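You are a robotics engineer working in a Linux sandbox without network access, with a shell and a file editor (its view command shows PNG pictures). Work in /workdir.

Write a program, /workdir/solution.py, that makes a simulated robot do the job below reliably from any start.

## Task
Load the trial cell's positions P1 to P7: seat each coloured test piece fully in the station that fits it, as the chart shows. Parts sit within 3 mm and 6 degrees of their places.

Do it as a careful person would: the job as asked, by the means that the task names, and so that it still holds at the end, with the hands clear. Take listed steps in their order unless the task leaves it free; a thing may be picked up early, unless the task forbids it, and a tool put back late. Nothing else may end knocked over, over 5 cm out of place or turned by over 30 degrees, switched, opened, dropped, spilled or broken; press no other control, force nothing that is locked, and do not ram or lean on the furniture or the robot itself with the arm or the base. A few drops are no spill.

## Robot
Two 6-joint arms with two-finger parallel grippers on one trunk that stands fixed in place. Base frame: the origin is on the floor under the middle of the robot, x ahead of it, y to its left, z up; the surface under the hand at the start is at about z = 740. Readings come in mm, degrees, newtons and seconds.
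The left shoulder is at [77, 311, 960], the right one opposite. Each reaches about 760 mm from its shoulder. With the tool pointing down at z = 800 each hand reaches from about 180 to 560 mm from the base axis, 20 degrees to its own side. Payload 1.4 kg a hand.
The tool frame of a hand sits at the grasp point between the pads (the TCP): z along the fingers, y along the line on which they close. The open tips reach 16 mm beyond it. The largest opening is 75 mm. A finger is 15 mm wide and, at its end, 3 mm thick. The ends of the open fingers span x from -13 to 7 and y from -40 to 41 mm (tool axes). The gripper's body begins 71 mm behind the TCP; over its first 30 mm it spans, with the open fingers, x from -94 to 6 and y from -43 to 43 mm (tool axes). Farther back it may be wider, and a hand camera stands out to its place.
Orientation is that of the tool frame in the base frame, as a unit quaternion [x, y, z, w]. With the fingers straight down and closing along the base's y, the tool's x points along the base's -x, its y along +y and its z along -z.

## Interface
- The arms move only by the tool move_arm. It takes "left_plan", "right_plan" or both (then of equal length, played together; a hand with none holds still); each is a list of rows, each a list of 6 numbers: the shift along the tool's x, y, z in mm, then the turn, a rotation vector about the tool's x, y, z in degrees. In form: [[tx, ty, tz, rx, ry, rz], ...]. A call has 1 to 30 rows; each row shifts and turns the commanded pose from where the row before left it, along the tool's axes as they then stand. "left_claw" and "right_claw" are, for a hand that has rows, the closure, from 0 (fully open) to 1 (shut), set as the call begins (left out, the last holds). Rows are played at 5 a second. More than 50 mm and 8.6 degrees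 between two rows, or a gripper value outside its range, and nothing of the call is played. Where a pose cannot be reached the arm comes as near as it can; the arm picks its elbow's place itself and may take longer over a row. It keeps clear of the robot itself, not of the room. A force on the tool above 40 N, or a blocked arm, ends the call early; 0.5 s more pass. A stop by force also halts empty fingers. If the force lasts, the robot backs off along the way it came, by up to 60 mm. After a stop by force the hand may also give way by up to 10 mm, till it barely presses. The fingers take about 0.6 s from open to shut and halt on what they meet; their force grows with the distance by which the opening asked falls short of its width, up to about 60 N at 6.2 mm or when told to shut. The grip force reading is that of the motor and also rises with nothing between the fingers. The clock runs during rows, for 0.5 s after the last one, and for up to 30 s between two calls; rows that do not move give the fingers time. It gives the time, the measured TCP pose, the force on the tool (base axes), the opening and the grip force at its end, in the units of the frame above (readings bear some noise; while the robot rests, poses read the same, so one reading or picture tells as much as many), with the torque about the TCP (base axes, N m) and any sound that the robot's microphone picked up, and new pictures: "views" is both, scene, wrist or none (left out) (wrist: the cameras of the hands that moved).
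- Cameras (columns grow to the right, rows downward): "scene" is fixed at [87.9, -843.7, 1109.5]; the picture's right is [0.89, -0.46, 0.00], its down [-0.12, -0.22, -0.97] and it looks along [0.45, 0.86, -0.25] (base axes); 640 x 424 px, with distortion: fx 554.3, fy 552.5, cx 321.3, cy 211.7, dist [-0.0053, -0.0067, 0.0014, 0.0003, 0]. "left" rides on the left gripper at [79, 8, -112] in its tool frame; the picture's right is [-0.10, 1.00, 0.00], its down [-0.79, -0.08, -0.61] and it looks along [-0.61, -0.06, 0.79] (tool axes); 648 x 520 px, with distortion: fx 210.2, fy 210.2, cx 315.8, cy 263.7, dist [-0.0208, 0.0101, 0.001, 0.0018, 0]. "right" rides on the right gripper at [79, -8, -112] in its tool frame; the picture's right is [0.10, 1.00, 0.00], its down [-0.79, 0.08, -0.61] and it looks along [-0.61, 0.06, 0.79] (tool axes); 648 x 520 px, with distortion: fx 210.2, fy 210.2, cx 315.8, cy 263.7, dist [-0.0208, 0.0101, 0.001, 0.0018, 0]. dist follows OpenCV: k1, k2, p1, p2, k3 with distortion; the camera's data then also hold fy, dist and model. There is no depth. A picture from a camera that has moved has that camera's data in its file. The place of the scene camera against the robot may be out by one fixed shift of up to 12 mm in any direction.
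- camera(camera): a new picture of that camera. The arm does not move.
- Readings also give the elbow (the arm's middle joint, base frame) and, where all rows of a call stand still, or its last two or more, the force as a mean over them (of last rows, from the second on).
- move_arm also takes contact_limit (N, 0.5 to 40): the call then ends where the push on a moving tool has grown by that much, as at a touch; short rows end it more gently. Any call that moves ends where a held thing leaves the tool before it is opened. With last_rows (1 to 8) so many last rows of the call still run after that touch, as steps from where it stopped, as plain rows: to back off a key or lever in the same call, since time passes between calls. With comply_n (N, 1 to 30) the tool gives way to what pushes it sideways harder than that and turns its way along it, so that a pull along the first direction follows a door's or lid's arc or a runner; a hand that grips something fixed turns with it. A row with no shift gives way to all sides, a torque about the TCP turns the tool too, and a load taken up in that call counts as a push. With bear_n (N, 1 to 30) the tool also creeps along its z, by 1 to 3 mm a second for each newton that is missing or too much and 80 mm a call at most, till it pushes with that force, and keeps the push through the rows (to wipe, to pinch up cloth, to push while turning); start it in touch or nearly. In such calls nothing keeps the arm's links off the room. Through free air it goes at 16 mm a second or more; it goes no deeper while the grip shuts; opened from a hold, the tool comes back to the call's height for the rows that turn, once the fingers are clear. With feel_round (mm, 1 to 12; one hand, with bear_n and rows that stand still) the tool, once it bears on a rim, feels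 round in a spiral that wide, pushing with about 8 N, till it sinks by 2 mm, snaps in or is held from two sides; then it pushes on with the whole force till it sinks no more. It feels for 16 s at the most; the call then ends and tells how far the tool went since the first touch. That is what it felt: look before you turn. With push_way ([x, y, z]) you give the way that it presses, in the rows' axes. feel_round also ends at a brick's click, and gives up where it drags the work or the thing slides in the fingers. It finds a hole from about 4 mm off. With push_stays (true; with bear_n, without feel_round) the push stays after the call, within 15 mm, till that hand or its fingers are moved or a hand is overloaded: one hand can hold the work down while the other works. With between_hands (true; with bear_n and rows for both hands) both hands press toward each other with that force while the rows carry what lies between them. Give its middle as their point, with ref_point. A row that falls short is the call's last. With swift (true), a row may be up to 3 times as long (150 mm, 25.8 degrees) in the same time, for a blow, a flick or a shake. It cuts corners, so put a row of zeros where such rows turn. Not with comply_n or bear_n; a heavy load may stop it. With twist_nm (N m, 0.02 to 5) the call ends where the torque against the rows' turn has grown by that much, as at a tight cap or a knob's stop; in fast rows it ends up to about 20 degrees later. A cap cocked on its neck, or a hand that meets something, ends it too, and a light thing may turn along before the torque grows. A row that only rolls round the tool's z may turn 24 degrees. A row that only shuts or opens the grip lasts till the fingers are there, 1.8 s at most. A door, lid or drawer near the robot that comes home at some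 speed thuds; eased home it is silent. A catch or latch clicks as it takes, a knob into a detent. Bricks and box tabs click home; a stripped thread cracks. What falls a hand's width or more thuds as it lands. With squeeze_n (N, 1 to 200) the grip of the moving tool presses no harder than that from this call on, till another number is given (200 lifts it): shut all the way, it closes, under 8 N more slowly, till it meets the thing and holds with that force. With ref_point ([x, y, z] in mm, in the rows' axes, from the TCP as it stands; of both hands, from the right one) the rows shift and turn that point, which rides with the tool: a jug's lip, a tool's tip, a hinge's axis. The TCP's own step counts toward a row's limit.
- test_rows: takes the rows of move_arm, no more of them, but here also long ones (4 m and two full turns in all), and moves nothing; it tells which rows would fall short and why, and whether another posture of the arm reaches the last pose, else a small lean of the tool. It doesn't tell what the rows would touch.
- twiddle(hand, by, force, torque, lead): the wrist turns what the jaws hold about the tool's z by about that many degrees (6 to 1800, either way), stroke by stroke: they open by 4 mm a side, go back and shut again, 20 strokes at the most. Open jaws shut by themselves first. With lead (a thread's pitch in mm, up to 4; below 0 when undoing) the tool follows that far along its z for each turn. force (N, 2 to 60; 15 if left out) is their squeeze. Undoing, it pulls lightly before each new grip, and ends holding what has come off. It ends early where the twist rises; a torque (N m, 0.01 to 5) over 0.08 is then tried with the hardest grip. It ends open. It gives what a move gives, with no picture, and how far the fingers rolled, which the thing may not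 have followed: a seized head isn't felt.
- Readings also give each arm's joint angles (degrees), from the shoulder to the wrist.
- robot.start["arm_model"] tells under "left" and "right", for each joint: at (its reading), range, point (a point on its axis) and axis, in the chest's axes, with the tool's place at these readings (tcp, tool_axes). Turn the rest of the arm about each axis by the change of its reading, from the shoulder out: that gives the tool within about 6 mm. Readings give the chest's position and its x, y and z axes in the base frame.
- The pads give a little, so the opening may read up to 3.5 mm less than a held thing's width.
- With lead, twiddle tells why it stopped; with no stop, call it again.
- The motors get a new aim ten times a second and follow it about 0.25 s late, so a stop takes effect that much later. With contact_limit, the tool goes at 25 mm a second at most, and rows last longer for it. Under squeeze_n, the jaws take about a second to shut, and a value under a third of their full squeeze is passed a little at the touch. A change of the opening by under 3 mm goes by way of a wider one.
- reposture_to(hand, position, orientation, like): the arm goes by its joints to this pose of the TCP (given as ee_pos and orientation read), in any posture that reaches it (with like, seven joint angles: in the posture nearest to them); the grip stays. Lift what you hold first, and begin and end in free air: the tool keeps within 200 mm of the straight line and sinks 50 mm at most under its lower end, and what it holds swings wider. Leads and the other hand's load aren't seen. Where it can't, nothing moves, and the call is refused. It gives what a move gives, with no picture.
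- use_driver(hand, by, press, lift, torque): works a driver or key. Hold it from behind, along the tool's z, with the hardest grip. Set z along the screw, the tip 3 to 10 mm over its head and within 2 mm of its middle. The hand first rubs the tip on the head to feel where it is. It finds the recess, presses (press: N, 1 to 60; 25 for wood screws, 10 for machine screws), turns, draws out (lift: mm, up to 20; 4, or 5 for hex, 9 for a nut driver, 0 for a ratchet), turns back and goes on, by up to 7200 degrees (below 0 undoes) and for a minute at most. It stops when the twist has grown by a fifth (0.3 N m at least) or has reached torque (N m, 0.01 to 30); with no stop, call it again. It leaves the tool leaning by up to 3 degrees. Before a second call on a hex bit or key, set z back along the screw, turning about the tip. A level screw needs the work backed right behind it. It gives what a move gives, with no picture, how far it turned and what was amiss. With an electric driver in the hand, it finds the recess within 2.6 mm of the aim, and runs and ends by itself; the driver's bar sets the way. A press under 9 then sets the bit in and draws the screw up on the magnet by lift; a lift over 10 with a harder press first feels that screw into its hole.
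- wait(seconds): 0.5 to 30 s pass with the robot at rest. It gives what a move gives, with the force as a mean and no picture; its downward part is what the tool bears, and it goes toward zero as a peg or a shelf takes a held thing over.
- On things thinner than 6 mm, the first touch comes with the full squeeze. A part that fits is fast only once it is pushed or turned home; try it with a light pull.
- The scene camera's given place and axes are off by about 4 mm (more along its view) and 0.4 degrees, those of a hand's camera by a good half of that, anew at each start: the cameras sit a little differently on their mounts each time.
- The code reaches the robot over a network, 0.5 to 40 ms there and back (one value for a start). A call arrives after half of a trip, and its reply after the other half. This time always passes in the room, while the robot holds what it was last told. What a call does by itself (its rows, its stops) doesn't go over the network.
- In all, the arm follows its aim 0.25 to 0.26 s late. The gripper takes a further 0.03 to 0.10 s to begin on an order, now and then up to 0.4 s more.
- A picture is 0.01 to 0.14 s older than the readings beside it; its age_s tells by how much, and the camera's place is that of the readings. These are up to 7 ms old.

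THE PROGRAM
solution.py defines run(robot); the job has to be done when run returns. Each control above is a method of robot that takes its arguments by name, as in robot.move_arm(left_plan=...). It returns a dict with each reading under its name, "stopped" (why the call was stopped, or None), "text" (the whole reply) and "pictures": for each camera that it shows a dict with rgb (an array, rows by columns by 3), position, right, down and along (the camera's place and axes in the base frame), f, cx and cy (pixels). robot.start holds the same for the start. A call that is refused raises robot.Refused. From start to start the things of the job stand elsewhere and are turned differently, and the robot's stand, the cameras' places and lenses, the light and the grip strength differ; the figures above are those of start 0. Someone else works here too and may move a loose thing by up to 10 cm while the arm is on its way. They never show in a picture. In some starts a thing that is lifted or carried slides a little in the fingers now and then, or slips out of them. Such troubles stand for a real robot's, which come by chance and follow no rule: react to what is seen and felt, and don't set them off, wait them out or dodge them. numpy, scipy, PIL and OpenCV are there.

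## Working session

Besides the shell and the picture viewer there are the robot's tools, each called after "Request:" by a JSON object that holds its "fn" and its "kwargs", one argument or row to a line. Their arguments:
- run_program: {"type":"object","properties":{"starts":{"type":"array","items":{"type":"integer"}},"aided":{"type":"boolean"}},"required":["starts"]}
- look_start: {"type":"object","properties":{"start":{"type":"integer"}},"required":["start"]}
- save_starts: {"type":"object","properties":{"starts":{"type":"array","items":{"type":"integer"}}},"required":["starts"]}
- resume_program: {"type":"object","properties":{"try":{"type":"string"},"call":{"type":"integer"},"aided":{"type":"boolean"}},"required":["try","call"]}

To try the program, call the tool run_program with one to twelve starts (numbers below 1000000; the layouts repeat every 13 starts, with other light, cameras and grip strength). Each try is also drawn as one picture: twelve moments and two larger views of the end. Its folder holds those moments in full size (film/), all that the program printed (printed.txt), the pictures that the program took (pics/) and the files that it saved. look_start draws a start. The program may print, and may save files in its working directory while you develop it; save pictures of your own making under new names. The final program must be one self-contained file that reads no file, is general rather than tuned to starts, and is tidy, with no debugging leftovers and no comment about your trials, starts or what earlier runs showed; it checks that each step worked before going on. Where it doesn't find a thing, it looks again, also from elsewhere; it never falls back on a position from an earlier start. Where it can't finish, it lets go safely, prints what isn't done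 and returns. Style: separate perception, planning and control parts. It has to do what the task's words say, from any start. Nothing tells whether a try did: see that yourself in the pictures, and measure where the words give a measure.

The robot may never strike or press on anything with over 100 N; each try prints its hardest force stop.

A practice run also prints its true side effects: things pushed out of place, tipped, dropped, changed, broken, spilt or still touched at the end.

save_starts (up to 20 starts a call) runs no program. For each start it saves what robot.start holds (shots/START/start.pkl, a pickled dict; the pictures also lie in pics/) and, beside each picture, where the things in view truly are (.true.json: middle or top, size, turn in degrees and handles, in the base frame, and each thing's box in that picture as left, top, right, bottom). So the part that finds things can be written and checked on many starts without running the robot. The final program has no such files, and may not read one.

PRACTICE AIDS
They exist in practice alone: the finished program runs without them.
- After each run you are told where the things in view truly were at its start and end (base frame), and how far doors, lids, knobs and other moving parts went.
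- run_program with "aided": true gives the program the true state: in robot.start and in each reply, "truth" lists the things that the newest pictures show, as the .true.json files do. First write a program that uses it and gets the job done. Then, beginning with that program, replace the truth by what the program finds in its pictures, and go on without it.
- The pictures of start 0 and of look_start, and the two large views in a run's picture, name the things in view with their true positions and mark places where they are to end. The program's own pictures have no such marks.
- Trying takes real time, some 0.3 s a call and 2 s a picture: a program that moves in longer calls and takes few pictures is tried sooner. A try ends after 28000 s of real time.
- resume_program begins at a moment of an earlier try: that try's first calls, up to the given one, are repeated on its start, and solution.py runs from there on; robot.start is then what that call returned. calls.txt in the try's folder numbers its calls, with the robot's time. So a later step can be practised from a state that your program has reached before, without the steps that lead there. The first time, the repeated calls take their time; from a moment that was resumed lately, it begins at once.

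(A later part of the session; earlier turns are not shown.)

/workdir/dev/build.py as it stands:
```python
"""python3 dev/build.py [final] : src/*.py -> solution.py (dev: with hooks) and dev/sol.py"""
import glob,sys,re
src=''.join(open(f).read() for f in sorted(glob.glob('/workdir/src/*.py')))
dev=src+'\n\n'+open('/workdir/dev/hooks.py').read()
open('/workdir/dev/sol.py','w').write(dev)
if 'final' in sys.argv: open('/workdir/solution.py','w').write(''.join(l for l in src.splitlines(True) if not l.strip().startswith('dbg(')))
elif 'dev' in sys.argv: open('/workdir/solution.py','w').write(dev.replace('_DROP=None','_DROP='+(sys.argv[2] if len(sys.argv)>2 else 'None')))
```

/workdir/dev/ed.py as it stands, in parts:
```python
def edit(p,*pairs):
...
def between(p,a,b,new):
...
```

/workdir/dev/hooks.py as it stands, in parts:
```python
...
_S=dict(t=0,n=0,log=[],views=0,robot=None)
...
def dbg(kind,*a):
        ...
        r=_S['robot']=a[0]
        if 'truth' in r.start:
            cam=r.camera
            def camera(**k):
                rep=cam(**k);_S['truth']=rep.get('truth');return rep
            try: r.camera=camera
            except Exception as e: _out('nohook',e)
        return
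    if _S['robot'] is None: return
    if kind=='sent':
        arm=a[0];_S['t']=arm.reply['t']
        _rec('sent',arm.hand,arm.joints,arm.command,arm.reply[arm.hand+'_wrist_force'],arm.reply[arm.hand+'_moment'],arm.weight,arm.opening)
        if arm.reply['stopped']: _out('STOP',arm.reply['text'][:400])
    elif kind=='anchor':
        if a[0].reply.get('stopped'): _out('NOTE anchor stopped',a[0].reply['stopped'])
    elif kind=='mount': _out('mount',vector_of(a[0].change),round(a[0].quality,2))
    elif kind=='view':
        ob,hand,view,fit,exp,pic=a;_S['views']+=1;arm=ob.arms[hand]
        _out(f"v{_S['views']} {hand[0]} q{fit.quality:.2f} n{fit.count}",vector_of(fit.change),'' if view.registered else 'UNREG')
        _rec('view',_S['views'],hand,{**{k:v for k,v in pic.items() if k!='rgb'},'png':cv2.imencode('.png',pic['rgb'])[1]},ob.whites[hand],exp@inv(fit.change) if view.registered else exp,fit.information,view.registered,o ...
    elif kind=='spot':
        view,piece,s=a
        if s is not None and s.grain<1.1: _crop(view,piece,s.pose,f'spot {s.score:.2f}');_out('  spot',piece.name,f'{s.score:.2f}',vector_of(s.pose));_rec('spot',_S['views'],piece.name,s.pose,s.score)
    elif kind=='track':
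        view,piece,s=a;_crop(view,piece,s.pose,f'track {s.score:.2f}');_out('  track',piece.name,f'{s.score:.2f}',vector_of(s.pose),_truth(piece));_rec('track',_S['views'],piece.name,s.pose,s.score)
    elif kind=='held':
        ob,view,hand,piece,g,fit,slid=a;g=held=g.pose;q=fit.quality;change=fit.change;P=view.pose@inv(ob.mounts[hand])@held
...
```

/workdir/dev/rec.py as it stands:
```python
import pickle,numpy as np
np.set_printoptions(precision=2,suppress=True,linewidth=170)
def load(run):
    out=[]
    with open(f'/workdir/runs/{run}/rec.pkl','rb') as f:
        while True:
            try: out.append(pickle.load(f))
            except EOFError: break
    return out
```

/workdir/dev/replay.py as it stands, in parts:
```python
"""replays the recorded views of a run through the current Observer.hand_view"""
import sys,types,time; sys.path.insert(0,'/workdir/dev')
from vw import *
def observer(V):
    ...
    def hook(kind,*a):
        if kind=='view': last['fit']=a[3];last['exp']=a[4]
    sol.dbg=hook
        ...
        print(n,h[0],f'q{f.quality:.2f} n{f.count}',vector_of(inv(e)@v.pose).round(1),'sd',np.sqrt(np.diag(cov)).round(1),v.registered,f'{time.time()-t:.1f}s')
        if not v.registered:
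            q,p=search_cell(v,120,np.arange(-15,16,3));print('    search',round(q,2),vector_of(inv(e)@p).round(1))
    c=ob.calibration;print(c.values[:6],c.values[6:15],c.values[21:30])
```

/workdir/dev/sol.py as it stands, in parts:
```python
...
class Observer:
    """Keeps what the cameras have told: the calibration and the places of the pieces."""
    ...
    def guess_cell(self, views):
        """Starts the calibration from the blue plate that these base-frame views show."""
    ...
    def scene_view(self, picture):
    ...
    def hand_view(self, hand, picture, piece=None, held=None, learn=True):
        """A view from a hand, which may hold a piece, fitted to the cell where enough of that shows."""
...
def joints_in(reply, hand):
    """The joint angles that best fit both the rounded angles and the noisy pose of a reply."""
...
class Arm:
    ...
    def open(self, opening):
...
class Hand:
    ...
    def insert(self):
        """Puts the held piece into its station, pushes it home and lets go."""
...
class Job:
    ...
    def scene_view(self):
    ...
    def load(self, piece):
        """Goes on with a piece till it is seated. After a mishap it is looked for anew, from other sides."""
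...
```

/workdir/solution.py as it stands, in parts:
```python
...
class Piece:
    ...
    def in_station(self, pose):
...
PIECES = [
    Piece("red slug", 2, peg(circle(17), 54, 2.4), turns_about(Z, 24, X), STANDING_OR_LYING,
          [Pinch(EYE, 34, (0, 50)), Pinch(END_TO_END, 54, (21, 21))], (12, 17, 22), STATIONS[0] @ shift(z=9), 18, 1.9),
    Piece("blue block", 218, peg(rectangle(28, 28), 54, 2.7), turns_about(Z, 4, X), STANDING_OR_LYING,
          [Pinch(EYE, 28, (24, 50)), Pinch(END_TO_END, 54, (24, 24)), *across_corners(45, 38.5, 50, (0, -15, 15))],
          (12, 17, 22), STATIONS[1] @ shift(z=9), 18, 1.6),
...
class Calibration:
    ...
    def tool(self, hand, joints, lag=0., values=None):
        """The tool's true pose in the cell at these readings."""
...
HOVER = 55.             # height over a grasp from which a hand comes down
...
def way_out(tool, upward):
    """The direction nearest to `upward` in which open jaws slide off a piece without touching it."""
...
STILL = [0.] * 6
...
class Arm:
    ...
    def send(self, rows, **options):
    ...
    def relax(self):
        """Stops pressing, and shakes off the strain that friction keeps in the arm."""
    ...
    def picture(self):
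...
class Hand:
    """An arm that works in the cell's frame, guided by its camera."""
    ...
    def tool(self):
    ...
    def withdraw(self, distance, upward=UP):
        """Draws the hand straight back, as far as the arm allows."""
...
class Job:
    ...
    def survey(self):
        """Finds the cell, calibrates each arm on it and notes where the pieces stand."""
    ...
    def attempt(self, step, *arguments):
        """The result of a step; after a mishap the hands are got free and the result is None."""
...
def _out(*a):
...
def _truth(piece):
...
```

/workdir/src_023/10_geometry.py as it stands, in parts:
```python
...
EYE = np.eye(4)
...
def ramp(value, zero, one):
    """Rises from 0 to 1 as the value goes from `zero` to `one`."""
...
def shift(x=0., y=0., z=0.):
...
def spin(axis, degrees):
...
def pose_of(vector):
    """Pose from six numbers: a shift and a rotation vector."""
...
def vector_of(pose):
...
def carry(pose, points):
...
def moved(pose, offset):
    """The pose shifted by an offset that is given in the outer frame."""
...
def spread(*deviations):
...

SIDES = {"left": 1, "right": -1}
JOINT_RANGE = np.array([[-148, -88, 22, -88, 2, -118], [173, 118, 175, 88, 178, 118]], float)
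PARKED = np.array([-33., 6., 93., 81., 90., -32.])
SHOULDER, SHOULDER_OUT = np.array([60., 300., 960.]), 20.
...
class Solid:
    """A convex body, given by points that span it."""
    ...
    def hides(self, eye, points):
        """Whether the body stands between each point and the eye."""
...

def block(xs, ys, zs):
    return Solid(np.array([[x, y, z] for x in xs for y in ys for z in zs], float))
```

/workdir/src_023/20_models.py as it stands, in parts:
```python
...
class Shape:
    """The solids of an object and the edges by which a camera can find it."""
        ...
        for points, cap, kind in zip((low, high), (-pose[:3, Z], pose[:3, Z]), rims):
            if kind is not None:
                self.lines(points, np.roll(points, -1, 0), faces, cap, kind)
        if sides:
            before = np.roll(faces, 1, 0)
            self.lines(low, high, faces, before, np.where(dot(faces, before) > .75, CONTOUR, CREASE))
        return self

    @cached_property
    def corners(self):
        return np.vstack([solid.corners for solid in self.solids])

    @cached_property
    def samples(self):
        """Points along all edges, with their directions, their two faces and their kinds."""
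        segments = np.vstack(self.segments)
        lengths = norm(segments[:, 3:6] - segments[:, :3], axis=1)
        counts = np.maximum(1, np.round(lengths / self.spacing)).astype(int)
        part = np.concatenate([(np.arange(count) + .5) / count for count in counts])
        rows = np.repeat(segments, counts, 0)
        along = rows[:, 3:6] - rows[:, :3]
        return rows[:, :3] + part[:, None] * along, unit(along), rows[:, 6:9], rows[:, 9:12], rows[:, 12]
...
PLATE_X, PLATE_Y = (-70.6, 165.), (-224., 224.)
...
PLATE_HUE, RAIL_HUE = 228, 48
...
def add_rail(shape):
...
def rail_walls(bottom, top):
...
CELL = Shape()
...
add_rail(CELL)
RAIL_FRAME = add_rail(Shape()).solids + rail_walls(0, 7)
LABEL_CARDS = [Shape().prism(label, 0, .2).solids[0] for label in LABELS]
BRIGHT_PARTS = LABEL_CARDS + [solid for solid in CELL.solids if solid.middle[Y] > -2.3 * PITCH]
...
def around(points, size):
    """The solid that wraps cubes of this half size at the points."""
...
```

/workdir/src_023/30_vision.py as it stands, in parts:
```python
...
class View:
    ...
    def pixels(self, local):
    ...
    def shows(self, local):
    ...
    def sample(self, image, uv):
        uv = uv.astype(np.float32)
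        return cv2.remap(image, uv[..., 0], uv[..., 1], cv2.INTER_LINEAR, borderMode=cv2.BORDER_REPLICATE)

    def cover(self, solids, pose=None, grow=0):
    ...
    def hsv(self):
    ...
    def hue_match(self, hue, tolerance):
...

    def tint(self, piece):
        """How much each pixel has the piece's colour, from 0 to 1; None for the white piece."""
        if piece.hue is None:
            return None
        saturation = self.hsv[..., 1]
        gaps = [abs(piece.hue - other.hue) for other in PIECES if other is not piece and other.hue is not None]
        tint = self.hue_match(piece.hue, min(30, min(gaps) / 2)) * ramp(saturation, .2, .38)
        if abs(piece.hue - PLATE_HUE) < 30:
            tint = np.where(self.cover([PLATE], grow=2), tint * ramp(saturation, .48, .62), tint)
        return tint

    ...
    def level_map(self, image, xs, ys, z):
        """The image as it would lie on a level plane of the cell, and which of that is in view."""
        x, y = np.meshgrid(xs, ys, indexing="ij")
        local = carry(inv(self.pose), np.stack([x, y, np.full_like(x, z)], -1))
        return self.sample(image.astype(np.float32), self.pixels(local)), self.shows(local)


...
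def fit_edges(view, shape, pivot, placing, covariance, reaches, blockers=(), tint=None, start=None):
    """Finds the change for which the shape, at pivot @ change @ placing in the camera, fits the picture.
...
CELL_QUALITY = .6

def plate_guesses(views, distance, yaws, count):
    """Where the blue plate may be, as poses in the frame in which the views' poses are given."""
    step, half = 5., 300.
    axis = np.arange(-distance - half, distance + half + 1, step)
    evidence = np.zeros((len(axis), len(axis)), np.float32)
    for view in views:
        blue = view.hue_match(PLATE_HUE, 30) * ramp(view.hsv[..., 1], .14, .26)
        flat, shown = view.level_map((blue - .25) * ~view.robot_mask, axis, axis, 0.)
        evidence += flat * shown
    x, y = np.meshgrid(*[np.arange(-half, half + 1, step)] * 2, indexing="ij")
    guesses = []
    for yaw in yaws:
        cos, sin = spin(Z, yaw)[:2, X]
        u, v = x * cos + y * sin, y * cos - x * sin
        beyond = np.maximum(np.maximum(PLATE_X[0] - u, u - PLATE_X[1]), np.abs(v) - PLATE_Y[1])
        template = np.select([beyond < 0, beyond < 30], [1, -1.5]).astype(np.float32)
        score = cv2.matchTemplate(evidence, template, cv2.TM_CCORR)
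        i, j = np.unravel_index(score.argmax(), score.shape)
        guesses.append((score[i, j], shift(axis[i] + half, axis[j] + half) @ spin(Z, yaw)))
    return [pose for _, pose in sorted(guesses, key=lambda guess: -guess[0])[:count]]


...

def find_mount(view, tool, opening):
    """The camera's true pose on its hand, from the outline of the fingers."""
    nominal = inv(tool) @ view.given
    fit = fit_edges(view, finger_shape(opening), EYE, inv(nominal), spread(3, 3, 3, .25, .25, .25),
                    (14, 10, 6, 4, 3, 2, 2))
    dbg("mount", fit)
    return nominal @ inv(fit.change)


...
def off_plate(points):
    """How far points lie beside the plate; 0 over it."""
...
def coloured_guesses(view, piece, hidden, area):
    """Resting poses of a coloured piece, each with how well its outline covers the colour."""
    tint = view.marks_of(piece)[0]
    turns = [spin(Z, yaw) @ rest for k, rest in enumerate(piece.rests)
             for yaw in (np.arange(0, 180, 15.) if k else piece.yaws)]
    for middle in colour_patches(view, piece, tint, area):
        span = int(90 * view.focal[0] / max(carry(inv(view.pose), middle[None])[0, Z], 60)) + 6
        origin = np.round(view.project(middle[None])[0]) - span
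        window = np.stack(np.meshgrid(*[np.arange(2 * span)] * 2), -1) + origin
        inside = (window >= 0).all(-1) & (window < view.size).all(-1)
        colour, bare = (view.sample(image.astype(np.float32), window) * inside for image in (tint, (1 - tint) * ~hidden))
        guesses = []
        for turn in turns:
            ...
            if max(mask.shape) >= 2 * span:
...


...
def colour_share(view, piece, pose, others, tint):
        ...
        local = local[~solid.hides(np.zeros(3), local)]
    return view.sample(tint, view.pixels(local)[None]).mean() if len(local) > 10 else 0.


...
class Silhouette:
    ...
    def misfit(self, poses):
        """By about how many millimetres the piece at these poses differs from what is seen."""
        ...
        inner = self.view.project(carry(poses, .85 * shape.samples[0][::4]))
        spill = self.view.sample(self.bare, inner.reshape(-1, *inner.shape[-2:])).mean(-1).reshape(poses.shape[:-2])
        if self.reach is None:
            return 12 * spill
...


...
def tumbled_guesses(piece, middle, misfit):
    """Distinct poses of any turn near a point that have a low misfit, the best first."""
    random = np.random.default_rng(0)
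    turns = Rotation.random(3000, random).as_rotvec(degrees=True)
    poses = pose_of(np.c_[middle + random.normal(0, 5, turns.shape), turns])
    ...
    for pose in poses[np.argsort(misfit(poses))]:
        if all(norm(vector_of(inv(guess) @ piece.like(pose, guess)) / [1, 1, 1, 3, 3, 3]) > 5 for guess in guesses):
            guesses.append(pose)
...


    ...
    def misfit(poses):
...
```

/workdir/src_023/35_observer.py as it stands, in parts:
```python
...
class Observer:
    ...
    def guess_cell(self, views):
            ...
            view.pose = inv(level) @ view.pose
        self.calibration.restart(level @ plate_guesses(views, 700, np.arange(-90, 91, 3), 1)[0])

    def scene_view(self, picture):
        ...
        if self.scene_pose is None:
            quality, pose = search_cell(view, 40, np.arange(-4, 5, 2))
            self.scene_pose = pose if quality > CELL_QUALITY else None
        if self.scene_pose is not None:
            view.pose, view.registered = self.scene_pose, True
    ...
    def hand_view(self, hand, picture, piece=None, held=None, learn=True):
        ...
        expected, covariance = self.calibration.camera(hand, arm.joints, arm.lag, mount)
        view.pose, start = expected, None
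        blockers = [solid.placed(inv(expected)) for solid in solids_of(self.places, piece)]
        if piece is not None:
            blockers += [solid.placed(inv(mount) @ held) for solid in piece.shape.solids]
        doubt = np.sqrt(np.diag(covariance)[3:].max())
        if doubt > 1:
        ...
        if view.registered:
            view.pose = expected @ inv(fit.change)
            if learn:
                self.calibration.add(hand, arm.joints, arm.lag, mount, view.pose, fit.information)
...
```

```bash
cd /workdir && cat > /tmp/e.py <<'EOF'
import sys; sys.path.insert(0,'/workdir/dev')
from ed import *
edit('src/10_geometry.py',('''

SIDES = {"left": 1, "right": -1}''','''

def random_search(misfit, centres, draws, kept, first_spread, spreads):
    """Poses with a low misfit, the best first: the best of many draws, improved in ever finer random steps."""
    random = np.random.default_rng(0)
    poses = centres @ pose_of(random.normal(0, 1, (draws, 6)) * first_spread)
    poses = poses[np.argsort(misfit(poses))[:kept]]
    for size in spreads:
        trials = poses @ pose_of(np.r_[np.zeros((1, 1, 6)), random.normal(0, 1, (19, 1, 6)) * size])
        poses = trials[misfit(trials).argmin(0), np.arange(kept)]
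    return poses[np.argsort(misfit(poses))]


SIDES = {"left": 1, "right": -1}'''))
between('src/30_vision.py','def plate_guesses(','def find_mount(','''def find_plate(views):
    """Roughly where the blue plate lies, as a pose in the frame in which the views' poses are given."""
    step, half = 5., 300.
    axis = np.arange(-1000, 1001, step)
    evidence = np.zeros((len(axis), len(axis)), np.float32)
    for view in views:
        flat, shown = view.level_map((view.blueness - .25) * ~view.robot_mask, axis, axis, 0.)
        evidence += flat * shown
    x, y = np.meshgrid(*[np.arange(-half, half + 1, step)] * 2, indexing="ij")
    guesses = []
    for yaw in range(-90, 91, 3):
        cos, sin = spin(Z, yaw)[:2, X]
        u, v = x * cos + y * sin, y * cos - x * sin
        beyond = np.maximum(np.maximum(PLATE_X[0] - u, u - PLATE_X[1]), np.abs(v) - PLATE_Y[1])
        template = np.select([beyond < 0, beyond < 30], [1, -1.5]).astype(np.float32)
        score = cv2.matchTemplate(evidence, template, cv2.TM_CCORR)
        i, j = np.unravel_index(score.argmax(), score.shape)
        guesses.append((score[i, j], shift(axis[i] + half, axis[j] + half) @ spin(Z, yaw)))
    return max(guesses, key=lambda guess: guess[0])[1]


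def colour_misfit(view):
    """A measure of how ill poses of the cell in the camera suit the blue of the plate and the yellow of the rail."""
    floor = grid(np.arange(PLATE_X[0] - 27, PLATE_X[1], 18), np.arange(-252, 253, 18), [1.])
    for solid in (*CELL.solids, *(around(card.corners, 3) for card in LABEL_CARDS)):
        floor = floor[~solid.hides(view.pose[:3, 3], floor)]
    labels = np.array([card.middle for card in LABEL_CARDS[::2]])
    blue = cv2.blur((view.blueness - .5) * ~view.robot_mask, (3, 3))
    yellow = cv2.blur(view.hue_match(RAIL_HUE, 15) * ramp(view.hsv[..., 1], .3, .5), (5, 5))

    def amount(image, points, cells):
        local = carry(cells, points)
        return (view.sample(image, view.pixels(local)) * view.shows(local)).sum(-1)

    beside, over = floor[off_plate(floor) > 0], floor[off_plate(floor) <= 0]
    return lambda cells: (amount(blue, beside, cells) - amount(blue, over, cells) + 5 * amount(blue, labels, cells)
                          - 2 * amount(yellow, RAIL_POINTS, cells))


def search_cell(view):
    """The camera's pose in the cell when its present estimate may be far off, or None."""
    doubt, fits = np.array([40, 40, 30, 4, 4, 5]), []
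    for cell in random_search(colour_misfit(view), inv(view.pose), 1000, 14, doubt,
                              np.geomspace(.4, .06, 14)[:, None] * doubt):
        fit = fit_edges(view, CELL, cell, EYE, spread(30, 30, 20, 4, 4, 4), (12, 9, 6, 4, 3, 2, 2))
        fits.append((fit.quality * (fit.count > 200), inv(cell @ fit.change)))
        if fits[-1][0] > CELL_QUALITY + .15:
            break
    quality, pose = max(fits, key=lambda found: found[0])
    return pose if quality > CELL_QUALITY else None


def fit_cell(view, covariance, blockers):
    """The fit that corrects a view's pose by the cell's edges, or None. The search widens till one holds."""
    def fit_from(start, looseness, reaches):
        fit = fit_edges(view, CELL, EYE, inv(view.pose), looseness * covariance, reaches, blockers, start=start)
        wanted = CELL_QUALITY + .12 * ramp(fit.count, 1200, 400) * (looseness > 1)
        dbg("fit", fit)
        return fit, fit.quality > wanted and fit.count > (200 if looseness > 1 else 80)

    if np.diag(covariance)[:3].max() < 4 ** 2:
        for looseness, reaches in ((1, (5, 3, 2, 2)), (25, (14, 10, 7, 5, 3, 2, 2))):
            fit, holds = fit_from(None, looseness, reaches)
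            if holds or fit.count < 200:
                return fit if holds else None
    found = search_cell(view)
    fit, holds = fit_from(None if found is None else vector_of(inv(found) @ view.pose), 25, (7, 5, 3, 2, 2))
    return fit if holds else None


''')
edit('src/30_vision.py',('''    def tint(self, piece):''','''    @cached_property
    def blueness(self):
        """How much each pixel has the colour of the plate."""
        return self.hue_match(PLATE_HUE, 30) * ramp(self.hsv[..., 1], .14, .26)

    def tint(self, piece):'''),
('''        uv = uv.astype(np.float32)
        return cv2.remap(image, uv[..., 0], uv[..., 1], cv2.INTER_LINEAR, borderMode=cv2.BORDER_REPLICATE)
''','''        """An image's values at pixels that are given in rows."""
        if not uv.size:
            return np.zeros(uv.shape[:-1] + image.shape[2:])
        rows = uv.reshape(-1, *uv.shape[-2:]).astype(np.float32)
        values = cv2.remap(np.asarray(image, np.float32), rows, None, cv2.INTER_LINEAR, borderMode=cv2.BORDER_REPLICATE)
        return values.reshape(uv.shape[:-1] + image.shape[2:])
'''),
('self.sample(image.astype(np.float32), self.pixels(local))','self.sample(image, self.pixels(local))'),
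('''(view.sample(image.astype(np.float32), window) * inside for''','''(view.sample(image, window) * inside for'''),
('view.sample(tint, view.pixels(local)[None]).mean()','view.sample(tint, view.pixels(local)).mean()'),
('''        spill = self.view.sample(self.bare, inner.reshape(-1, *inner.shape[-2:])).mean(-1).reshape(poses.shape[:-2])
''','''        spill = self.view.sample(self.bare, inner).mean(-1)
'''))
between('src/30_vision.py','''    random = np.random.default_rng(0)
    turns = Rotation.random''','''        if all(norm(vector_of(inv(guess)''','''    turns = pose_of(np.c_[np.zeros((3000, 3)), Rotation.random(3000, 0).as_rotvec(degrees=True)])
    steps = np.geomspace(6, .6, 16)[:, None] * [1, 1, 1, 3, 3, 3]
    guesses = []
    for pose in random_search(misfit, moved(turns, middle), len(turns), 60, [5, 5, 5, 0, 0, 0], steps):
''')
edit('src/10_geometry.py',('''def block(xs, ys, zs):
    return Solid(np.array([[x, y, z] for x in xs for y in ys for z in zs], float))''','''def grid(xs, ys, zs):
    return np.stack(np.meshgrid(xs, ys, zs, indexing="ij"), -1).reshape(-1, 3).astype(float)


def block(xs, ys, zs):
    return Solid(grid(xs, ys, zs))'''))
edit('src/20_models.py',('''RAIL_FRAME = add_rail(Shape()).solids + rail_walls(0, 7)
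''','''RAIL = add_rail(Shape(spacing=40))
RAIL_FRAME, RAIL_POINTS = RAIL.solids + rail_walls(0, 7), RAIL.samples[0][::3]
'''))
edit('src/35_observer.py',('plate_guesses(views, 700, np.arange(-90, 91, 3), 1)[0]','find_plate(views)'),
('''            quality, pose = search_cell(view, 40, np.arange(-4, 5, 2))
            self.scene_pose = pose if quality > CELL_QUALITY else None
''','''            self.scene_pose = search_cell(view)
'''),
('''        view.pose, start = expected, None
''','''        view.pose = expected
'''))
between('src/35_observer.py','        doubt = np.sqrt(np.diag','            view.pose = expected @ inv(fit','''        fit = fit_cell(view, covariance, blockers)
        view.registered = fit is not None
        dbg("view", self, hand, view, fit, expected, picture)
        if view.registered:
''')
edit('dev/hooks.py',("""        ob,hand,view,fit,exp,pic=a;_S['views']+=1;arm=ob.arms[hand]
""","""        ob,hand,view,fit,exp,pic=a;_S['views']+=1;arm=ob.arms[hand];fit=_S['fit']
"""),("""    if _S['robot'] is None: return
""","""    if kind=='fit':
        _S['fit']=a[0];return
    if _S['robot'] is None: return
"""))
edit('dev/replay.py',("if kind=='view': last['fit']=a[3];last['exp']=a[4]","if kind=='fit': last['fit']=a[0]"),("""        if not v.registered:
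            q,p=search_cell(v,120,np.arange(-15,16,3));print('    search',round(q,2),vector_of(inv(e)@p).round(1))
""",""))
EOF
python3 /tmp/e.py; python3 dev/build.py; export OPENBLAS_NUM_THREADS=1; for r in 023_start39 023_start34 023_start37 022_start5; do python3 dev/replay.py $r 9; done
```

```text
1 l q0.80 n2002 [-54.2 -88.3 -67.7  -4.7   7.1  -8.9] sd [40.9 35.4 29.5  3.8  4.2  4.7] True 0.6s
2 r q0.91 n842 [-12.6  23.2   6.3   2.9  -0.3  -2.7] sd [13.7 18.1 19.4  4.2  3.4  3.7] True 0.6s
3 l q0.86 n2305 [-26.   -6.8  -9.6  -0.5  -0.7  -1.3] sd [11.1  4.3  6.3  0.7  0.6  0.9] True 0.6s
4 l q0.84 n2413 [-0.4 -1.  -0.2  0.1  0.  -0.3] sd [1.8 2.1 1.9 0.4 0.3 0.4] True 0.1s
5 l q0.79 n2238 [-0.7 -1.  -1.3 -0.1  0.  -0. ] sd [1.3 1.4 1.4 0.3 0.3 0.3] True 0.1s
6 r q0.82 n2240 [ 8.2  5.4  0.1 -0.6  0.2  1.2] sd [3.  4.  2.5 0.7 0.4 0.5] True 0.5s
7 r q0.85 n2274 [-0.9 -1.5 -0.6 -0.1  0.1  0.1] sd [1.3 1.9 1.7 0.4 0.3 0.4] True 0.1s
8 r q0.82 n2003 [ 0.1 -1.   1.  -0.2  0.3  0.5] sd [1.9 1.9 1.7 0.3 0.3 0.3] True 0.1s
9 l q0.82 n1631 [-0.4 -0.6  0.1 -0.1  0.  -0.2] sd [1.1 1.5 1.6 0.3 0.3 0.3] True 0.1s
[557.3 -34.6 741.3  -0.3   0.7  -3.3] [ 2.3  0.8  0.  -4.2 -3.1  1.6  0.   0.3  0.1] [-3.3 -0.5  2.8  1.3  1.  -0.8  0.3  0.2  0.3]
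1 l q0.84 n1682 [68.8  9.8 -1.5  2.5 -3.5 -0.6] sd [40.8 35.1 29.2  3.9  4.1  4.7] True 0.4s
2 r q0.85 n1314 [  1.5 -21.   -8.5  -2.1  -1.3  -1.2] sd [14.  26.5 23.7  3.6  3.8  3.9] True 0.4s
3 l q0.87 n2222 [ 2.2  1.6 -3.3 -0.1  0.1 -0. ] sd [11.6  4.7  5.7  0.8  0.7  0.8] True 0.5s
4 l q0.88 n2387 [ 0.8 -1.5  0.1  0.2  0.1  0.1] sd [1.8 2.2 2.  0.5 0.3 0.4] True 0.1s
5 l q0.84 n1734 [-0.4 -0.9 -1.9 -0.   0.1  0. ] sd [1.3 1.4 1.3 0.3 0.3 0.3] True 0.1s
6 r q0.82 n2246 [ 18.1  -1.1 -10.7  -0.5   0.5   1.1] sd [10.5  3.6  2.8  0.6  0.5  0.6] True 0.5s
7 r q0.88 n2333 [-2.8  0.9 -0.6 -0.1  0.   0.1] sd [1.5 2.2 2.1 0.4 0.3 0.4] True 0.1s
8 r q0.81 n2264 [-0.9 -0.4  0.7  0.1  0.1  0.2] sd [1.4 1.7 1.4 0.4 0.3 0.4] True 0.1s
9 l q0.87 n1151 [ 1.   1.3  1.4 -0.2  0.2 -0.2] sd [1.2 1.2 1.3 0.3 0.3 0.3] True 0.1s
[559.9 -28.2 748.   -0.2   0.4   2.5] [-3.3  0.6  0.5  2.7 -1.6  0.6  0.   0.5  0.7] [ 2.5  0.3 -0.7 -2.5 -0.2 -0.3 -0.   0.5  0.7]
1 l q0.84 n1718 [-50.  -25.5 -20.7  -2.    8.5  -8.9] sd [36.4 26.8 24.1  4.4  3.8  4.5] True 0.4s
2 r q0.88 n803 [ 3.5  9.7 -2.9  3.1  0.  -2.5] sd [14.5 16.  19.2  3.8  3.7  3.9] True 0.4s
3 l q0.83 n2306 [-10.9  -0.3  -5.7  -0.5  -1.3  -2.5] sd [3.9 2.3 3.1 0.6 0.6 0.9] True 0.6s
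4 l q0.87 n1949 [ 0.3 -0.5 -0.2  0.1  0.1 -0.2] sd [1.5 1.8 1.4 0.4 0.4 0.4] True 0.1s
5 l q0.81 n2373 [ 1.4 -0.5 -0.4  0.1  0.1  0.1] sd [2.7 2.7 2.  0.3 0.3 0.3] True 0.1s
6 r q0.75 n2243 [ 4.3  3.8  1.2 -0.3  0.2  0.5] sd [4.2 3.7 2.6 0.7 0.5 0.6] True 0.4s
7 r q0.81 n2354 [-0.2 -1.3 -0.2  0.   0.   0.1] sd [1.4 1.8 1.6 0.4 0.3 0.4] True 0.1s
8 r q0.79 n1492 [-0.4  2.2  0.1  0.   0.2  0.3] sd [1.7 1.7 1.9 0.3 0.3 0.3] True 0.1s
9 l q0.85 n1633 [ 0.8  0.3  0.7  0.1  0.2 -0.1] sd [1.1 1.2 1.5 0.3 0.3 0.3] True 0.1s
[508.1  80.4 745.7   0.1   0.3  -2.2] [ 2.6 -0.3  0.8 -2.4  1.7  6.8  0.3  0.3  0.4] [-2.2 -0.8  2.5  1.5 -0.3 -3.7  0.4  0.3  0.4]
1 l q0.83 n1959 [13.4 -2.2  0.8 -4.6  0.8  1.2] sd [40.6 35.8 29.9  3.8  4.2  4.7] True 0.4s
2 r q0.80 n1076 [-16.3  27.7   8.6   3.1   0.7  -3.6] sd [13.5 18.5 19.7  4.2  3.4  3.7] True 0.4s
3 l q0.89 n2185 [-15.9  -5.   -7.   -0.   -0.6  -0.7] sd [11.1  4.9  6.5  0.7  0.5  0.6] True 0.5s
4 l q0.88 n2344 [-1.2 -0.1  0.1  0.2  0.1  0.1] sd [1.9 2.  1.7 0.4 0.3 0.4] True 0.1s
5 l q0.85 n1998 [-0.4  0.1  0.2  0.1 -0.   0.2] sd [1.2 1.2 1.3 0.3 0.3 0.3] True 0.1s
6 r q0.81 n2188 [-0.   5.3 -2.6  0.2 -0.2 -0. ] sd [3.  4.6 2.2 0.6 0.4 0.4] True 0.5s
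7 r q0.81 n2377 [ 0.6 -0.1 -1.4  0.   0.  -0. ] sd [1.4 1.8 2.1 0.5 0.4 0.4] True 0.1s
8 r q0.72 n1506 [ 0.1 -0.3  1.1 -0.2  0.3  0.5] sd [1.7 1.6 1.7 0.3 0.3 0.3] True 0.1s
9 l q0.88 n429 [-0.4 -0.5 -1.6 -0.   0.1  0.2] sd [1.2 1.3 1.5 0.3 0.3 0.3] True 0.1s
[508.9 -29.4 746.   -0.1   0.7  -3.5] [ 2.9  0.2 -0.4 -4.1 -1.8 -1.   0.4  0.3  0.5] [-3.1 -0.   1.3  2.6  0.8 -2.4  0.3  0.3  0.9]
```

```bash
cd /workdir && cat > dev/a41.py <<'EOF'
import sys,time,types,pickle; sys.path.insert(0,'/workdir/dev')
from vw import *
cv2.setNumThreads(1)
last={}
def hook(kind,*a):
    if kind=='fit': last['fit']=a[0]
sol.dbg=hook
for s in range(33):
    st=pickle.load(open(f'/workdir/shots/{s}/start.pkl','rb'))
    arms={h:types.SimpleNamespace(hand=h,joints=joints_in(st,h),lag=np.zeros(6),opening=st[h+'_gripper_width']) for h in SIDES}
    ob=Observer(st,arms);P=st['pictures'];t=time.time()
    ob.guess_cell([ob.view(n,p) for n,p in P.items()]);o=f'{s} {ob.calibration.values[[0,1,5]].round()}'
    for h in SIDES:
        v=ob.hand_view(h,P[h]);o+=f" {h[0]} q{last['fit'].quality:.2f} n{last['fit'].count} {'' if v.registered else 'UNREG'}"
    v=ob.scene_view(P['scene']);q=fit_edges(v,CELL,EYE,inv(v.pose),spread(*[.01]*6),(2,2))
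    print(o,ob.calibration.values[[0,1,2,5]].round(),'scene',v.registered,round(q.quality,2),q.count,f'{time.time()-t:.1f}s')
EOF
OPENBLAS_NUM_THREADS=1 python3 dev/a41.py
```

```text
0 [560.  10.   0.] l q0.78 n1942  r q0.83 n994  [552. -14. 748.  -2.] scene True 0.83 2433 1.7s
1 [610. -40.   0.] l q0.84 n1063  r q0.79 n706  [605. -55. 744.  -1.] scene True 0.82 2585 1.5s
2 [ 450. -100.   -3.] l q0.82 n1880  r q0.88 n1424  [ 497. -107.  750.   -0.] scene True 0.84 2633 2.1s
3 [580.  60.   3.] l q0.79 n891  r q0.73 n1655  [614.  47. 754.  -0.] scene True 0.88 2552 3.6s
4 [ 315. -465.  -45.] l q0.85 n339  r q0.78 n1221  [ 317. -463.  749.  -45.] scene True 0.84 2118 2.1s
5 [520.  10.   0.] l q0.83 n1959  r q0.80 n1077  [506. -14. 750.  -3.] scene True 0.86 2488 2.3s
6 [540.   0.   0.] l q0.81 n1763  r q0.82 n1399  [558.   3. 751.   0.] scene True 0.85 1941 2.4s
7 [510. -40.  -3.] l q0.75 n2045  r q0.86 n1261  [515. -99. 754.   0.] scene True 0.86 2586 2.5s
8 [535. -55.  -3.] l q0.83 n1612  r q0.88 n1246  [554. -42. 748.   1.] scene True 0.83 2483 2.0s
9 [505. -45.   0.] l q0.84 n1580  r q0.84 n2034  [498. -55. 751.  -1.] scene True 0.87 2640 2.1s
10 [490.   5.  -6.] l q0.85 n2008  r q0.84 n1698  [508.   3. 750.   0.] scene True 0.88 2588 2.1s
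11 [500.  85.   6.] l q0.88 n1718  r q0.85 n1786  [510. 101. 749.  -2.] scene True 0.86 2069 1.9s
12 [490.  50.  -3.] l q0.92 n1183  r q0.83 n2022  [501.  47. 749.   0.] scene True 0.88 2469 2.1s
13 [560.  10.   0.] l q0.85 n1866  r q0.86 n1162  [557. -13. 749.  -2.] scene True 0.77 1598 2.0s
14 [605. -65.   0.] l q0.83 n1086  r q0.86 n527  [605. -59. 748.  -1.] scene True 0.82 2523 2.0s
15 [495. -85.   6.] l q0.84 n1996  r q0.86 n1465  [ 508. -100.  748.    1.] scene True 0.8 2396 2.0s
16 [585.  60.  -3.] l q0.88 n739  r q0.77 n1581  [616.  46. 755.  -1.] scene True 0.88 2564 1.6s
17 [ 310. -440.  -45.] l q0.86 n308  r q0.79 n1302  [ 317. -461.  749.  -45.] scene True 0.85 2576 1.6s
18 [520.  25.  -3.] l q0.27 n1578 UNREG r q0.80 n1256  [501.  -5. 745.  -2.] scene True 0.87 2395 2.5s
19 [520.  20.  -3.] l q0.84 n1726  r q0.84 n1398  [557.   4. 751.   0.] scene True 0.82 2326 1.6s
20 [ 480. -110.    0.] l q0.85 n2094  r q0.87 n1245  [ 513. -105.  754.   -0.] scene True 0.8 2536 1.6s
21 [535. -40.  -6.] l q0.82 n1767  r q0.87 n1193  [554. -41. 747.   1.] scene True 0.78 2324 1.6s
22 [480. -30.   9.] l q0.79 n1912  r q0.87 n1602  [508. -49. 749.   1.] scene True 0.85 2455 1.6s
23 [505.  -5.  -3.] l q0.83 n2007  r q0.85 n1769  [509.   3. 751.   0.] scene True 0.87 2606 1.6s
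24 [500.  90.   3.] l q0.80 n1802  r q0.90 n764  [503.  94. 748.  -3.] scene True 0.8 2516 1.7s
25 [485.  30.   0.] l q0.90 n887  r q0.79 n2082  [498.  48. 749.   1.] scene True 0.87 2563 1.7s
26 [545.   5.   0.] l q0.86 n1832  r q0.84 n1372  [557. -13. 750.  -2.] scene True 0.83 1834 1.5s
27 [610. -50.   0.] l q0.80 n1231  r q0.78 n645  [605. -56. 744.  -1.] scene True 0.87 2339 1.4s
28 [500. -75.   6.] l q0.85 n1991  r q0.86 n1092  [510. -97. 748.   1.] scene True 0.77 2301 1.4s
29 [590.  65.  -3.] l q0.77 n1057  r q0.71 n1566  [616.  40. 754.  -1.] scene True 0.86 2583 2.6s
30 [ 295. -450.  -39.] l q0.87 n508  r q0.80 n1290  [ 318. -462.  749.  -44.] scene True 0.95 654 1.5s
31 [520.   5.   0.] l q0.82 n1956  r q0.86 n1435  [512. -13. 750.  -2.] scene True 0.86 1727 1.5s
32 [515.  -5.   0.] l q0.84 n1676  r q0.82 n1457  [556.   2. 752.  -0.] scene True 0.85 2615 1.5s
```

```bash
cd /workdir && cat > /tmp/e.py <<'EOF'
import sys; sys.path.insert(0,'/workdir/dev')
from ed import *
edit('src/30_vision.py',("wanted = CELL_QUALITY + .12 * ramp(fit.count, 1200, 400) * (looseness > 1)","wanted = CELL_QUALITY + (looseness > 1) * .06 * (1 + ramp(fit.count, 1200, 400))"))
EOF
python3 /tmp/e.py; for s in 33 34 35 36 37 38 39 40; do echo == $s; awk '/PLAN orange/{p=1} /PLAN purple/{p=0} p' runs/023_start$s/log.txt | grep -E "PLAN|GRIP|held|lowered|pressed|inside|STATION|MISHAP" | tail -12 | cut -c1-170; done
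```

```text
== 33
 471.5 GRIP orange shaft 29.3 want 30 at [-1.1 -1.1  8.2]
 473.8   held q0.82 chg [-0.5  0.   0.6 -0.1 -0.4  0. ]  [  0.7 -55.5  88.9] T[513.0, -156.0, 841.0] y110.0 t6
 479.4   held q0.79 chg [-0.2  0.   0.4 -0.1 -0.2  0. ]  [  3.8 -56.5  88.7] T[516.0, -157.0, 840.0] y110.0 t2
 484.6   held q0.84 chg [-0.1  0.1  0.3 -0.2 -0.1 -0.1]  [  5.7 -53.   67.6] T[518.0, -153.0, 820.0] y110.0 t3
 485.7   held q0.79 chg [ 0.  -0.  -0.1 -0.1 -0.2  0. ]  [  3.6 -54.1  67.6] T[516.0, -154.0, 820.0] y110.0 t3
 488.0   lowered [ 0.4 -1.5 -2.3 -0.5 -0.1  0.1] F [-5.7, -1.3, 0.1]
 490.7   pressed [ 0.4 -2.3  8.4 -0.7 -0.2  0. ] F [-1.3, -0.1, -1.5]
 493.5   pressed [ 0.1 -1.   1.1 -0.1 -0.2 -0. ] F [-3.0, -0.2, -0.1]
 496.2   pressed [ 0.2 -0.8  1.1 -0.2 -0.2  0.1] F [-4.7, -1.7, 2.1]
 496.2   held q0.80 chg [ 0.3  0.  -0.4 -0.1 -0.1 -0. ]  [ -0.2 -54.7  35.5] T[512.0, -155.0, 788.0] y110.0 t2
 496.2   inside [-0.3 -0.3  1.3 -0.  -0.2  0.1] F [-4.7, -1.7, 2.1]
 502.0   STATION orange shaft q0.89 g0.9 [ 0.  -0.4 -0.5  2.8  1.2  0.1] T[511.0, -155.0, 787.0] y110.0 t3
== 34
 736.3   held q0.90 chg [-0.1 -0.   0.5  0.1  0.3  0.1]  [  2.8 -62.   52.4] T[565.0, -113.0, 805.0] y110.0 t2
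 736.3   inside [ 7.9  0.1 18.1  0.2 -1.4 -0.1] F [3.0, -2.8, 7.1]
 743.7   held q0.76 chg [ 0.2 -0.  -0.2  0.   0.3  0.1]  [  3.  -58.8  71. ] T[565.0, -109.0, 823.0] y110.0 t1
 745.8   held q0.79 chg [ 0.1  0.  -0.2  0.   0.2 -0. ]  [  7.3 -59.7  81.8] T[569.0, -111.0, 834.0] y110.0 t2
 748.8   held q0.78 chg [ 0.   0.  -0.1 -0.   0.2  0.1]  [  3.4 -59.8  80.8] T[565.0, -111.0, 833.0] y109.0 t2
 750.9   held q0.80 chg [-0.   0.   0.  -0.   0.2 -0.1]  [  5.2 -58.2  80.5] T[567.0, -109.0, 833.0] y110.0 t2
 753.8   lowered [ 1.7  0.8 -1.3 -0.   0.5  0. ] F [-3.2, 1.2, 1.5]
 756.5   pressed [-1.6 -1.5  3.1 -0.5  0.9 -0. ] F [4.0, -3.0, -1.6]
 759.2   pressed [ 2.  -4.   0.2 -0.2 -0.1 -0.2] F [6.1, -4.4, 3.2]
 759.2   held q0.90 chg [ 0.2 -0.1 -0.5  0.2 -0.2  0.3]  [  0.6 -55.2  34.9] T[563.0, -106.0, 787.0] y110.0 t1
 759.2   inside [ 0.4  0.3  0.6 -0.1 -0.2  0.2] F [6.1, -4.4, 3.2]
 765.0   STATION orange shaft q0.94 g0.8 [ 0.1  0.5  1.  -0.4  0.7 -0.1] T[563.0, -106.0, 787.0] y110.0 t1
== 35
 446.3   held q0.72 chg [ 0.9  0.  -1.4  0.3 -0.2 -0.1]  [-103.3   37.8   54.7] T[409.0, -13.0, 807.0] y94.0 t3
 459.1   held q0.84 chg [-0.1  0.1  0.3  0.3 -0.2 -0.2]  [  3.2 -52.5  88.1] T[516.0, -103.0, 841.0] y110.0 t5
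 464.3   held q0.79 chg [ 0.2  0.1 -0.4  0.3 -0.3 -0.1]  [  3.2 -53.1  63.6] T[515.0, -104.0, 816.0] y110.0 t5
 472.7   held q0.81 chg [ 0.2  0.1 -0.2  0.3  0.  -0.2]  [  4.5 -52.5  68.4] T[517.0, -103.0, 821.0] y110.0 t5
 478.2   held q0.83 chg [ 0.2  0.1  0.1  0.3  0.3 -0.2]  [  4.3 -53.   71. ] T[517.0, -103.0, 823.0] y110.0 t5
 480.7   lowered [-0.7 -0.9 -0.8 -0.6 -0.   0.2] F [-6.6, -2.9, -0.2]
 483.4   pressed [ 0.7 -1.4 10.8 -0.5 -0.2  0.1] F [-3.0, 0.1, -1.3]
 486.1   pressed [ 0.3 -0.8  1.1 -0.5 -0.2  0. ] F [2.6, 1.6, 0.1]
 488.8   pressed [ 0.2 -0.2  1.2 -0.5 -0.3 -0. ] F [4.7, 1.9, 2.5]
 488.8   held q0.89 chg [ 0.4  0.1 -0.2  0.2  0.4 -0.2]  [ -0.  -55.7  35. ] T[512.0, -106.0, 787.0] y109.0 t3
 488.8   inside [ 0.7 -0.6  0.7 -0.5 -0.2 -0. ] F [4.7, 1.9, 2.5]
 494.7   STATION orange shaft q0.90 g0.9 [ 0.1 -0.3 -1.2  4.9  0.2 -0.4] T[512.0, -106.0, 787.0] y110.0 t5
== 36
 391.8 PLAN orange shaft left lean 30 w30+24 c4.9 [ 74.  443.2  12.3] -> None
 399.9 PLAN orange shaft left lean 30 w30+24 c4.8 [ 34.9 406.3  12.6] -> None
 416.6 GRIP orange shaft 29.4 want 30 at [ 1.1  0.4 10.9]
 418.9   held q0.73 chg [ 0.1 -0.1 -0.3 -0.   1.   0.1]  [ 39.8 411.1  59.7] T[552.0, 411.0, 812.0] y-121.0 t0
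 443.6   held q0.86 chg [ 0.1 -0.   0.   0.   0.7  0. ]  [  4.3 -50.2  83.7] T[516.0, -50.0, 836.0] y111.0 t0
 449.0   held q0.88 chg [ 0.4  0.  -0.4  0.   0.7  0. ]  [  3.7 -58.   71.7] T[516.0, -58.0, 824.0] y110.0 t2
 451.3   lowered [ 0.8 -1.9 -6.8 -0.3  0.4  0. ] F [-10.4, 6.3, -1.4]
 454.0   pressed [-0.3 -1.8  2.5 -0.2  0.5 -0.1] F [-2.3, 1.2, -2.0]
 456.8   pressed [ 0.1 -1.9  0.1 -0.1  0.2  0. ] F [-5.6, 3.8, 0.1]
 456.8   held q0.82 chg [-0.5 -0.   0.6 -0.   0.2 -0.1]  [ -0.3 -54.6  34.3] T[511.0, -55.0, 787.0] y110.0 t0
 456.8   inside [-0.5 -0.4  0.   0.   0.1  0.2] F [-5.6, 3.8, 0.1]
 462.6   STATION orange shaft q0.94 g0.9 [ 0.1  0.   0.2 -1.9  1.3  0.1] T[512.0, -55.0, 787.0] y110.0 t1
== 37
 386.8 PLAN orange shaft left lean 20 w30+24 c4.4 [-109.2  200.9   11.4] -> None
 401.7 GRIP orange shaft 29.2 want 30 at [ 2.3  0.5 10.1]
 404.2   held q0.70 chg [ 0.3  0.1 -0.6  0.1  0.6  0.2]  [-108.2  200.1   58.3] T[404.0, 300.0, 810.0] y-12.0 t0
 419.2   held q0.80 chg [-0.3  0.1  0.6  0.1  0.1  0. ]  [ -0.9 -58.3  85.6] T[511.0, 41.0, 838.0] y-70.0 t0
 424.5   held q0.84 chg [-0.6  0.   0.7  0.1  0.3 -0.1]  [  3.2 -56.7  68.5] T[515.0, 43.0, 821.0] y-70.0 t1
 426.9   lowered [-0.4 -0.5 -1.  -0.1  0.   0.1] F [-1.2, 0.8, 0.1]
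 429.6   pressed [-0.9 -0.8 11.2 -0.4  0.3 -0. ] F [-2.6, 2.1, -1.0]
 432.4   pressed [-0.6 -0.5  0.6 -0.3  0.3  0. ] F [-2.9, 0.5, 0.5]
 432.4   held q0.70 chg [-0.5 -0.   0.9  0.  -0.4 -0.1]  [ -0.1 -54.7  34.6] T[512.0, 45.0, 787.0] y-70.0 t1
 432.4   inside [-0.5 -0.2  0.3 -0.3  0.2  0.1] F [-2.9, 0.5, 0.5]
 438.7   STATION orange shaft q0.85 g0.9 [ 0.2  0.  -0.5 -5.3  1.2 -0.2] T[512.0, 45.0, 787.0] y-70.0 t4
 448.5   STATION orange shaft q0.91 g1.0 [-0.1  0.2  0.4 -4.6  0.8  0.9] T[512.0, 45.0, 787.0] y-70.0 t4
== 38
 754.1   pressed [-1.4 -1.4  8.5 -0.3  0.2 -0.2] F [-1.0, 0.3, -2.4]
 756.8   pressed [-1.2  0.3  0.4 -0.1  0.2 -0. ] F [2.6, -1.5, 1.1]
 756.8   held q0.75 chg [-1.1 -0.   0.8 -0.1 -0.   0.2]  [ -0.1 -54.6  34.7] T[512.0, -4.0, 787.0] y-70.0 t1
 756.8   inside [-0.5 -0.2  0.4 -0.   0.1 -0.1] F [2.6, -1.5, 1.1]
 762.6   STATION orange shaft q0.91 g0.8 [-0.  -0.5 -0.1  1.3  1.  -0.2] T[511.0, -5.0, 787.0] y-70.0 t3
 772.7   STATION red slug q0.82 g1.1 [ 0.4 -0.6  0.   0.2  1.6 -0. ] T[513.0, 214.0, 787.0] y90.0 t0
 772.7   STATION blue block q0.87 g1.2 [-0.   0.   0.9  1.1 -0.3  0.1] T[608.0, 160.0, 837.0] y30.0 t0
 772.7   STATION green bush q0.63 g1.2 [ 0.5  0.  -1.   0.7  0.6  0.1] T[512.0, 105.0, 798.0] y86.0 t0
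 772.7   STATION yellow plug q0.75 g1.3 [-0.1  0.3  1.1 -0.  -0.9 -0.1] T[594.0, 50.0, 851.0] y148.0 t22
 785.2   STATION orange shaft q0.92 g1.2 [-0.  -0.2  0.2  1.1  1.   0.5] T[511.0, -5.0, 787.0] y-70.0 t3
 785.2   STATION purple key q0.89 g1.3 [-0.4 -0.1  1.1 -0.1 -0.5 -0.1] T[608.0, -51.0, 823.0] y90.0 t16
 785.2   STATION white link q0.88 g1.1 [ 0.1  0.1 -0.2  0.1 -0.7 -0. ] T[512.0, -115.0, 791.0] y50.0 t0
== 39
 373.7 PLAN orange shaft left lean 50 w30+24 c6.6 [-97.4 343.5  13.5] -> None
 389.0 GRIP orange shaft 28.9 want 30 at [ 3.9  0.7 12.4]
 391.6   held q0.89 chg [-0.2  0.  -0.3 -0.  -0.2 -0. ]  [-91.2 338.9  58.6] T[471.0, 339.0, 811.0] y146.0 t0
 408.4   held q0.98 chg [ 0.   0.  -0.3 -0.1 -0.1 -0.1]  [  2.6 -48.3  84.8] T[565.0, -49.0, 837.0] y111.0 t0
 413.7   held q0.87 chg [ 0.  -0.  -0.1 -0.1  0.1 -0.1]  [  1.8 -56.4  68.5] T[564.0, -57.0, 821.0] y110.0 t2
 420.6   held q0.85 chg [ 0.1  0.  -0.1 -0.1  0.2 -0.1]  [  3.  -57.4  70.7] T[565.0, -58.0, 823.0] y110.0 t2
 422.8   lowered [ 0.  -0.   1.   0.1  0.1  0.1] F [-2.9, 1.1, 1.3]
 425.5   pressed [-1.6 -1.   7.7 -0.4  1.1  0.2] F [-2.9, 1.7, -1.6]
 428.2   pressed [-0.6 -0.4  0.1 -0.3  0.3  0. ] F [-1.2, 0.3, 1.2]
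 428.2   held q0.94 chg [-0.2  0.   0.3 -0.  -0.2  0. ]  [  0.1 -54.9  34.4] T[562.0, -55.0, 787.0] y110.0 t0
 428.2   inside [-0.2 -0.1  0.1 -0.2  0.3 -0. ] F [-1.2, 0.3, 1.2]
 434.1   STATION orange shaft q0.95 g0.8 [-0.1 -0.3  0.4  3.2  0.4  0.1] T[562.0, -55.0, 787.0] y110.0 t3
== 40
 391.1 PLAN orange shaft left lean 45 w30+24 c10.3 [-142.1  278.2   13.9] -> None
 406.2 GRIP orange shaft 29.0 want 30 at [ 5.  -0.5 12.4]
 408.9   held q0.83 chg [ 0.4 -0.  -0.4 -0.   0.8  0.1]  [-138.2  278.9   56.1] T[474.0, 228.0, 808.0] y-179.0 t1
 423.0   held q0.67 chg [ 0.7 -0.1 -2.1  0.2 -0.6  0.1]  [ -0.4 -57.2  86.4] T[612.0, -109.0, 838.0] y110.0 t45
 428.5   held q0.76 chg [ 0.6 -0.  -0.8  0.1  0.7  0. ]  [ -0.9 -56.6  62.4] T[612.0, -108.0, 814.0] y110.0 t45
 437.0   held q0.79 chg [ 0.4  0.  -0.4  0.1  0.6 -0. ]  [  2.  -56.6  66.9] T[615.0, -108.0, 819.0] y110.0 t46
 438.9   lowered [-0.  -0.3 -1.   0.4 -0.2  0.6] F [-4.1, 3.6, 1.1]
 441.6   pressed [-3.6  0.2  2.  -0.4  0.8  0.4] F [4.0, -4.1, -1.1]
 444.4   pressed [-1.1  0.4  0.6  0.4 -0.5  0.4] F [-1.3, 0.4, 1.9]
 444.4   held q0.76 chg [ 0.1 -0.  -0.5  0.2 -0.4  0.1]  [ -0.2 -54.2  35. ] T[613.0, -106.0, 787.0] y110.0 t45
 444.4   inside [-0.8 -0.   0.7  0.4 -0.4  0.2] F [-1.3, 0.4, 1.9]
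 450.1   STATION orange shaft q0.97 g0.8 [ 0.   0.1  0.3 -0.8  0.4  0.5] T[613.0, -106.0, 787.0] y110.0 t45
```

```bash
cd /workdir && cat > dev/t_shaft.py <<'EOF'

_S['cyc']=0
def _tilt(self,tag):
    self.arm.picture();_out('  REL',_S['cyc']%3,tag,_truth(PIECES[4]),'tool',vector_of(inv(_S['t0'])@self.tool),self.arm.opening)
_lg=Hand.let_go
def _let_go(self,upward):
    if self.piece is not PIECES[4] or not self.piece.in_station(self.tool@self.held): return _lg(self,upward)
    v=_S['cyc']%3;_S['t0']=self.tool
    _tilt(self,'pressed')
    self.observer.places[self.piece]=self.tool@self.held;self.arm.weight=0.
    if v!=2: self.arm.relax();_tilt(self,'relaxed')
    if v==1:
        self.arm.send([STILL]*4,**{self.name+'_claw':1.,'squeeze_n':3});_tilt(self,'soft')
    self.piece=self.grasp=None
    self.arm.open(self.pinch.release+(10 if v==2 else 0));_tilt(self,'opened')
    self.arm.send([STILL]*3,squeeze_n=200);_tilt(self,'waited')
    self.withdraw(HOVER,way_out(self.tool,upward));_tilt(self,'withdrawn');_S['cyc']+=1
Hand.let_go=_let_go
def _run(self):
    self.survey();p=PIECES[4];self.load(p)
    for k in range(8):
        self.attempt(self.advance,p)
        if p not in self.places: self.load(p)
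Job.run=_run
EOF
python3 dev/build.py dev && cat dev/t_shaft.py >> solution.py
```

```text
(no output)
```

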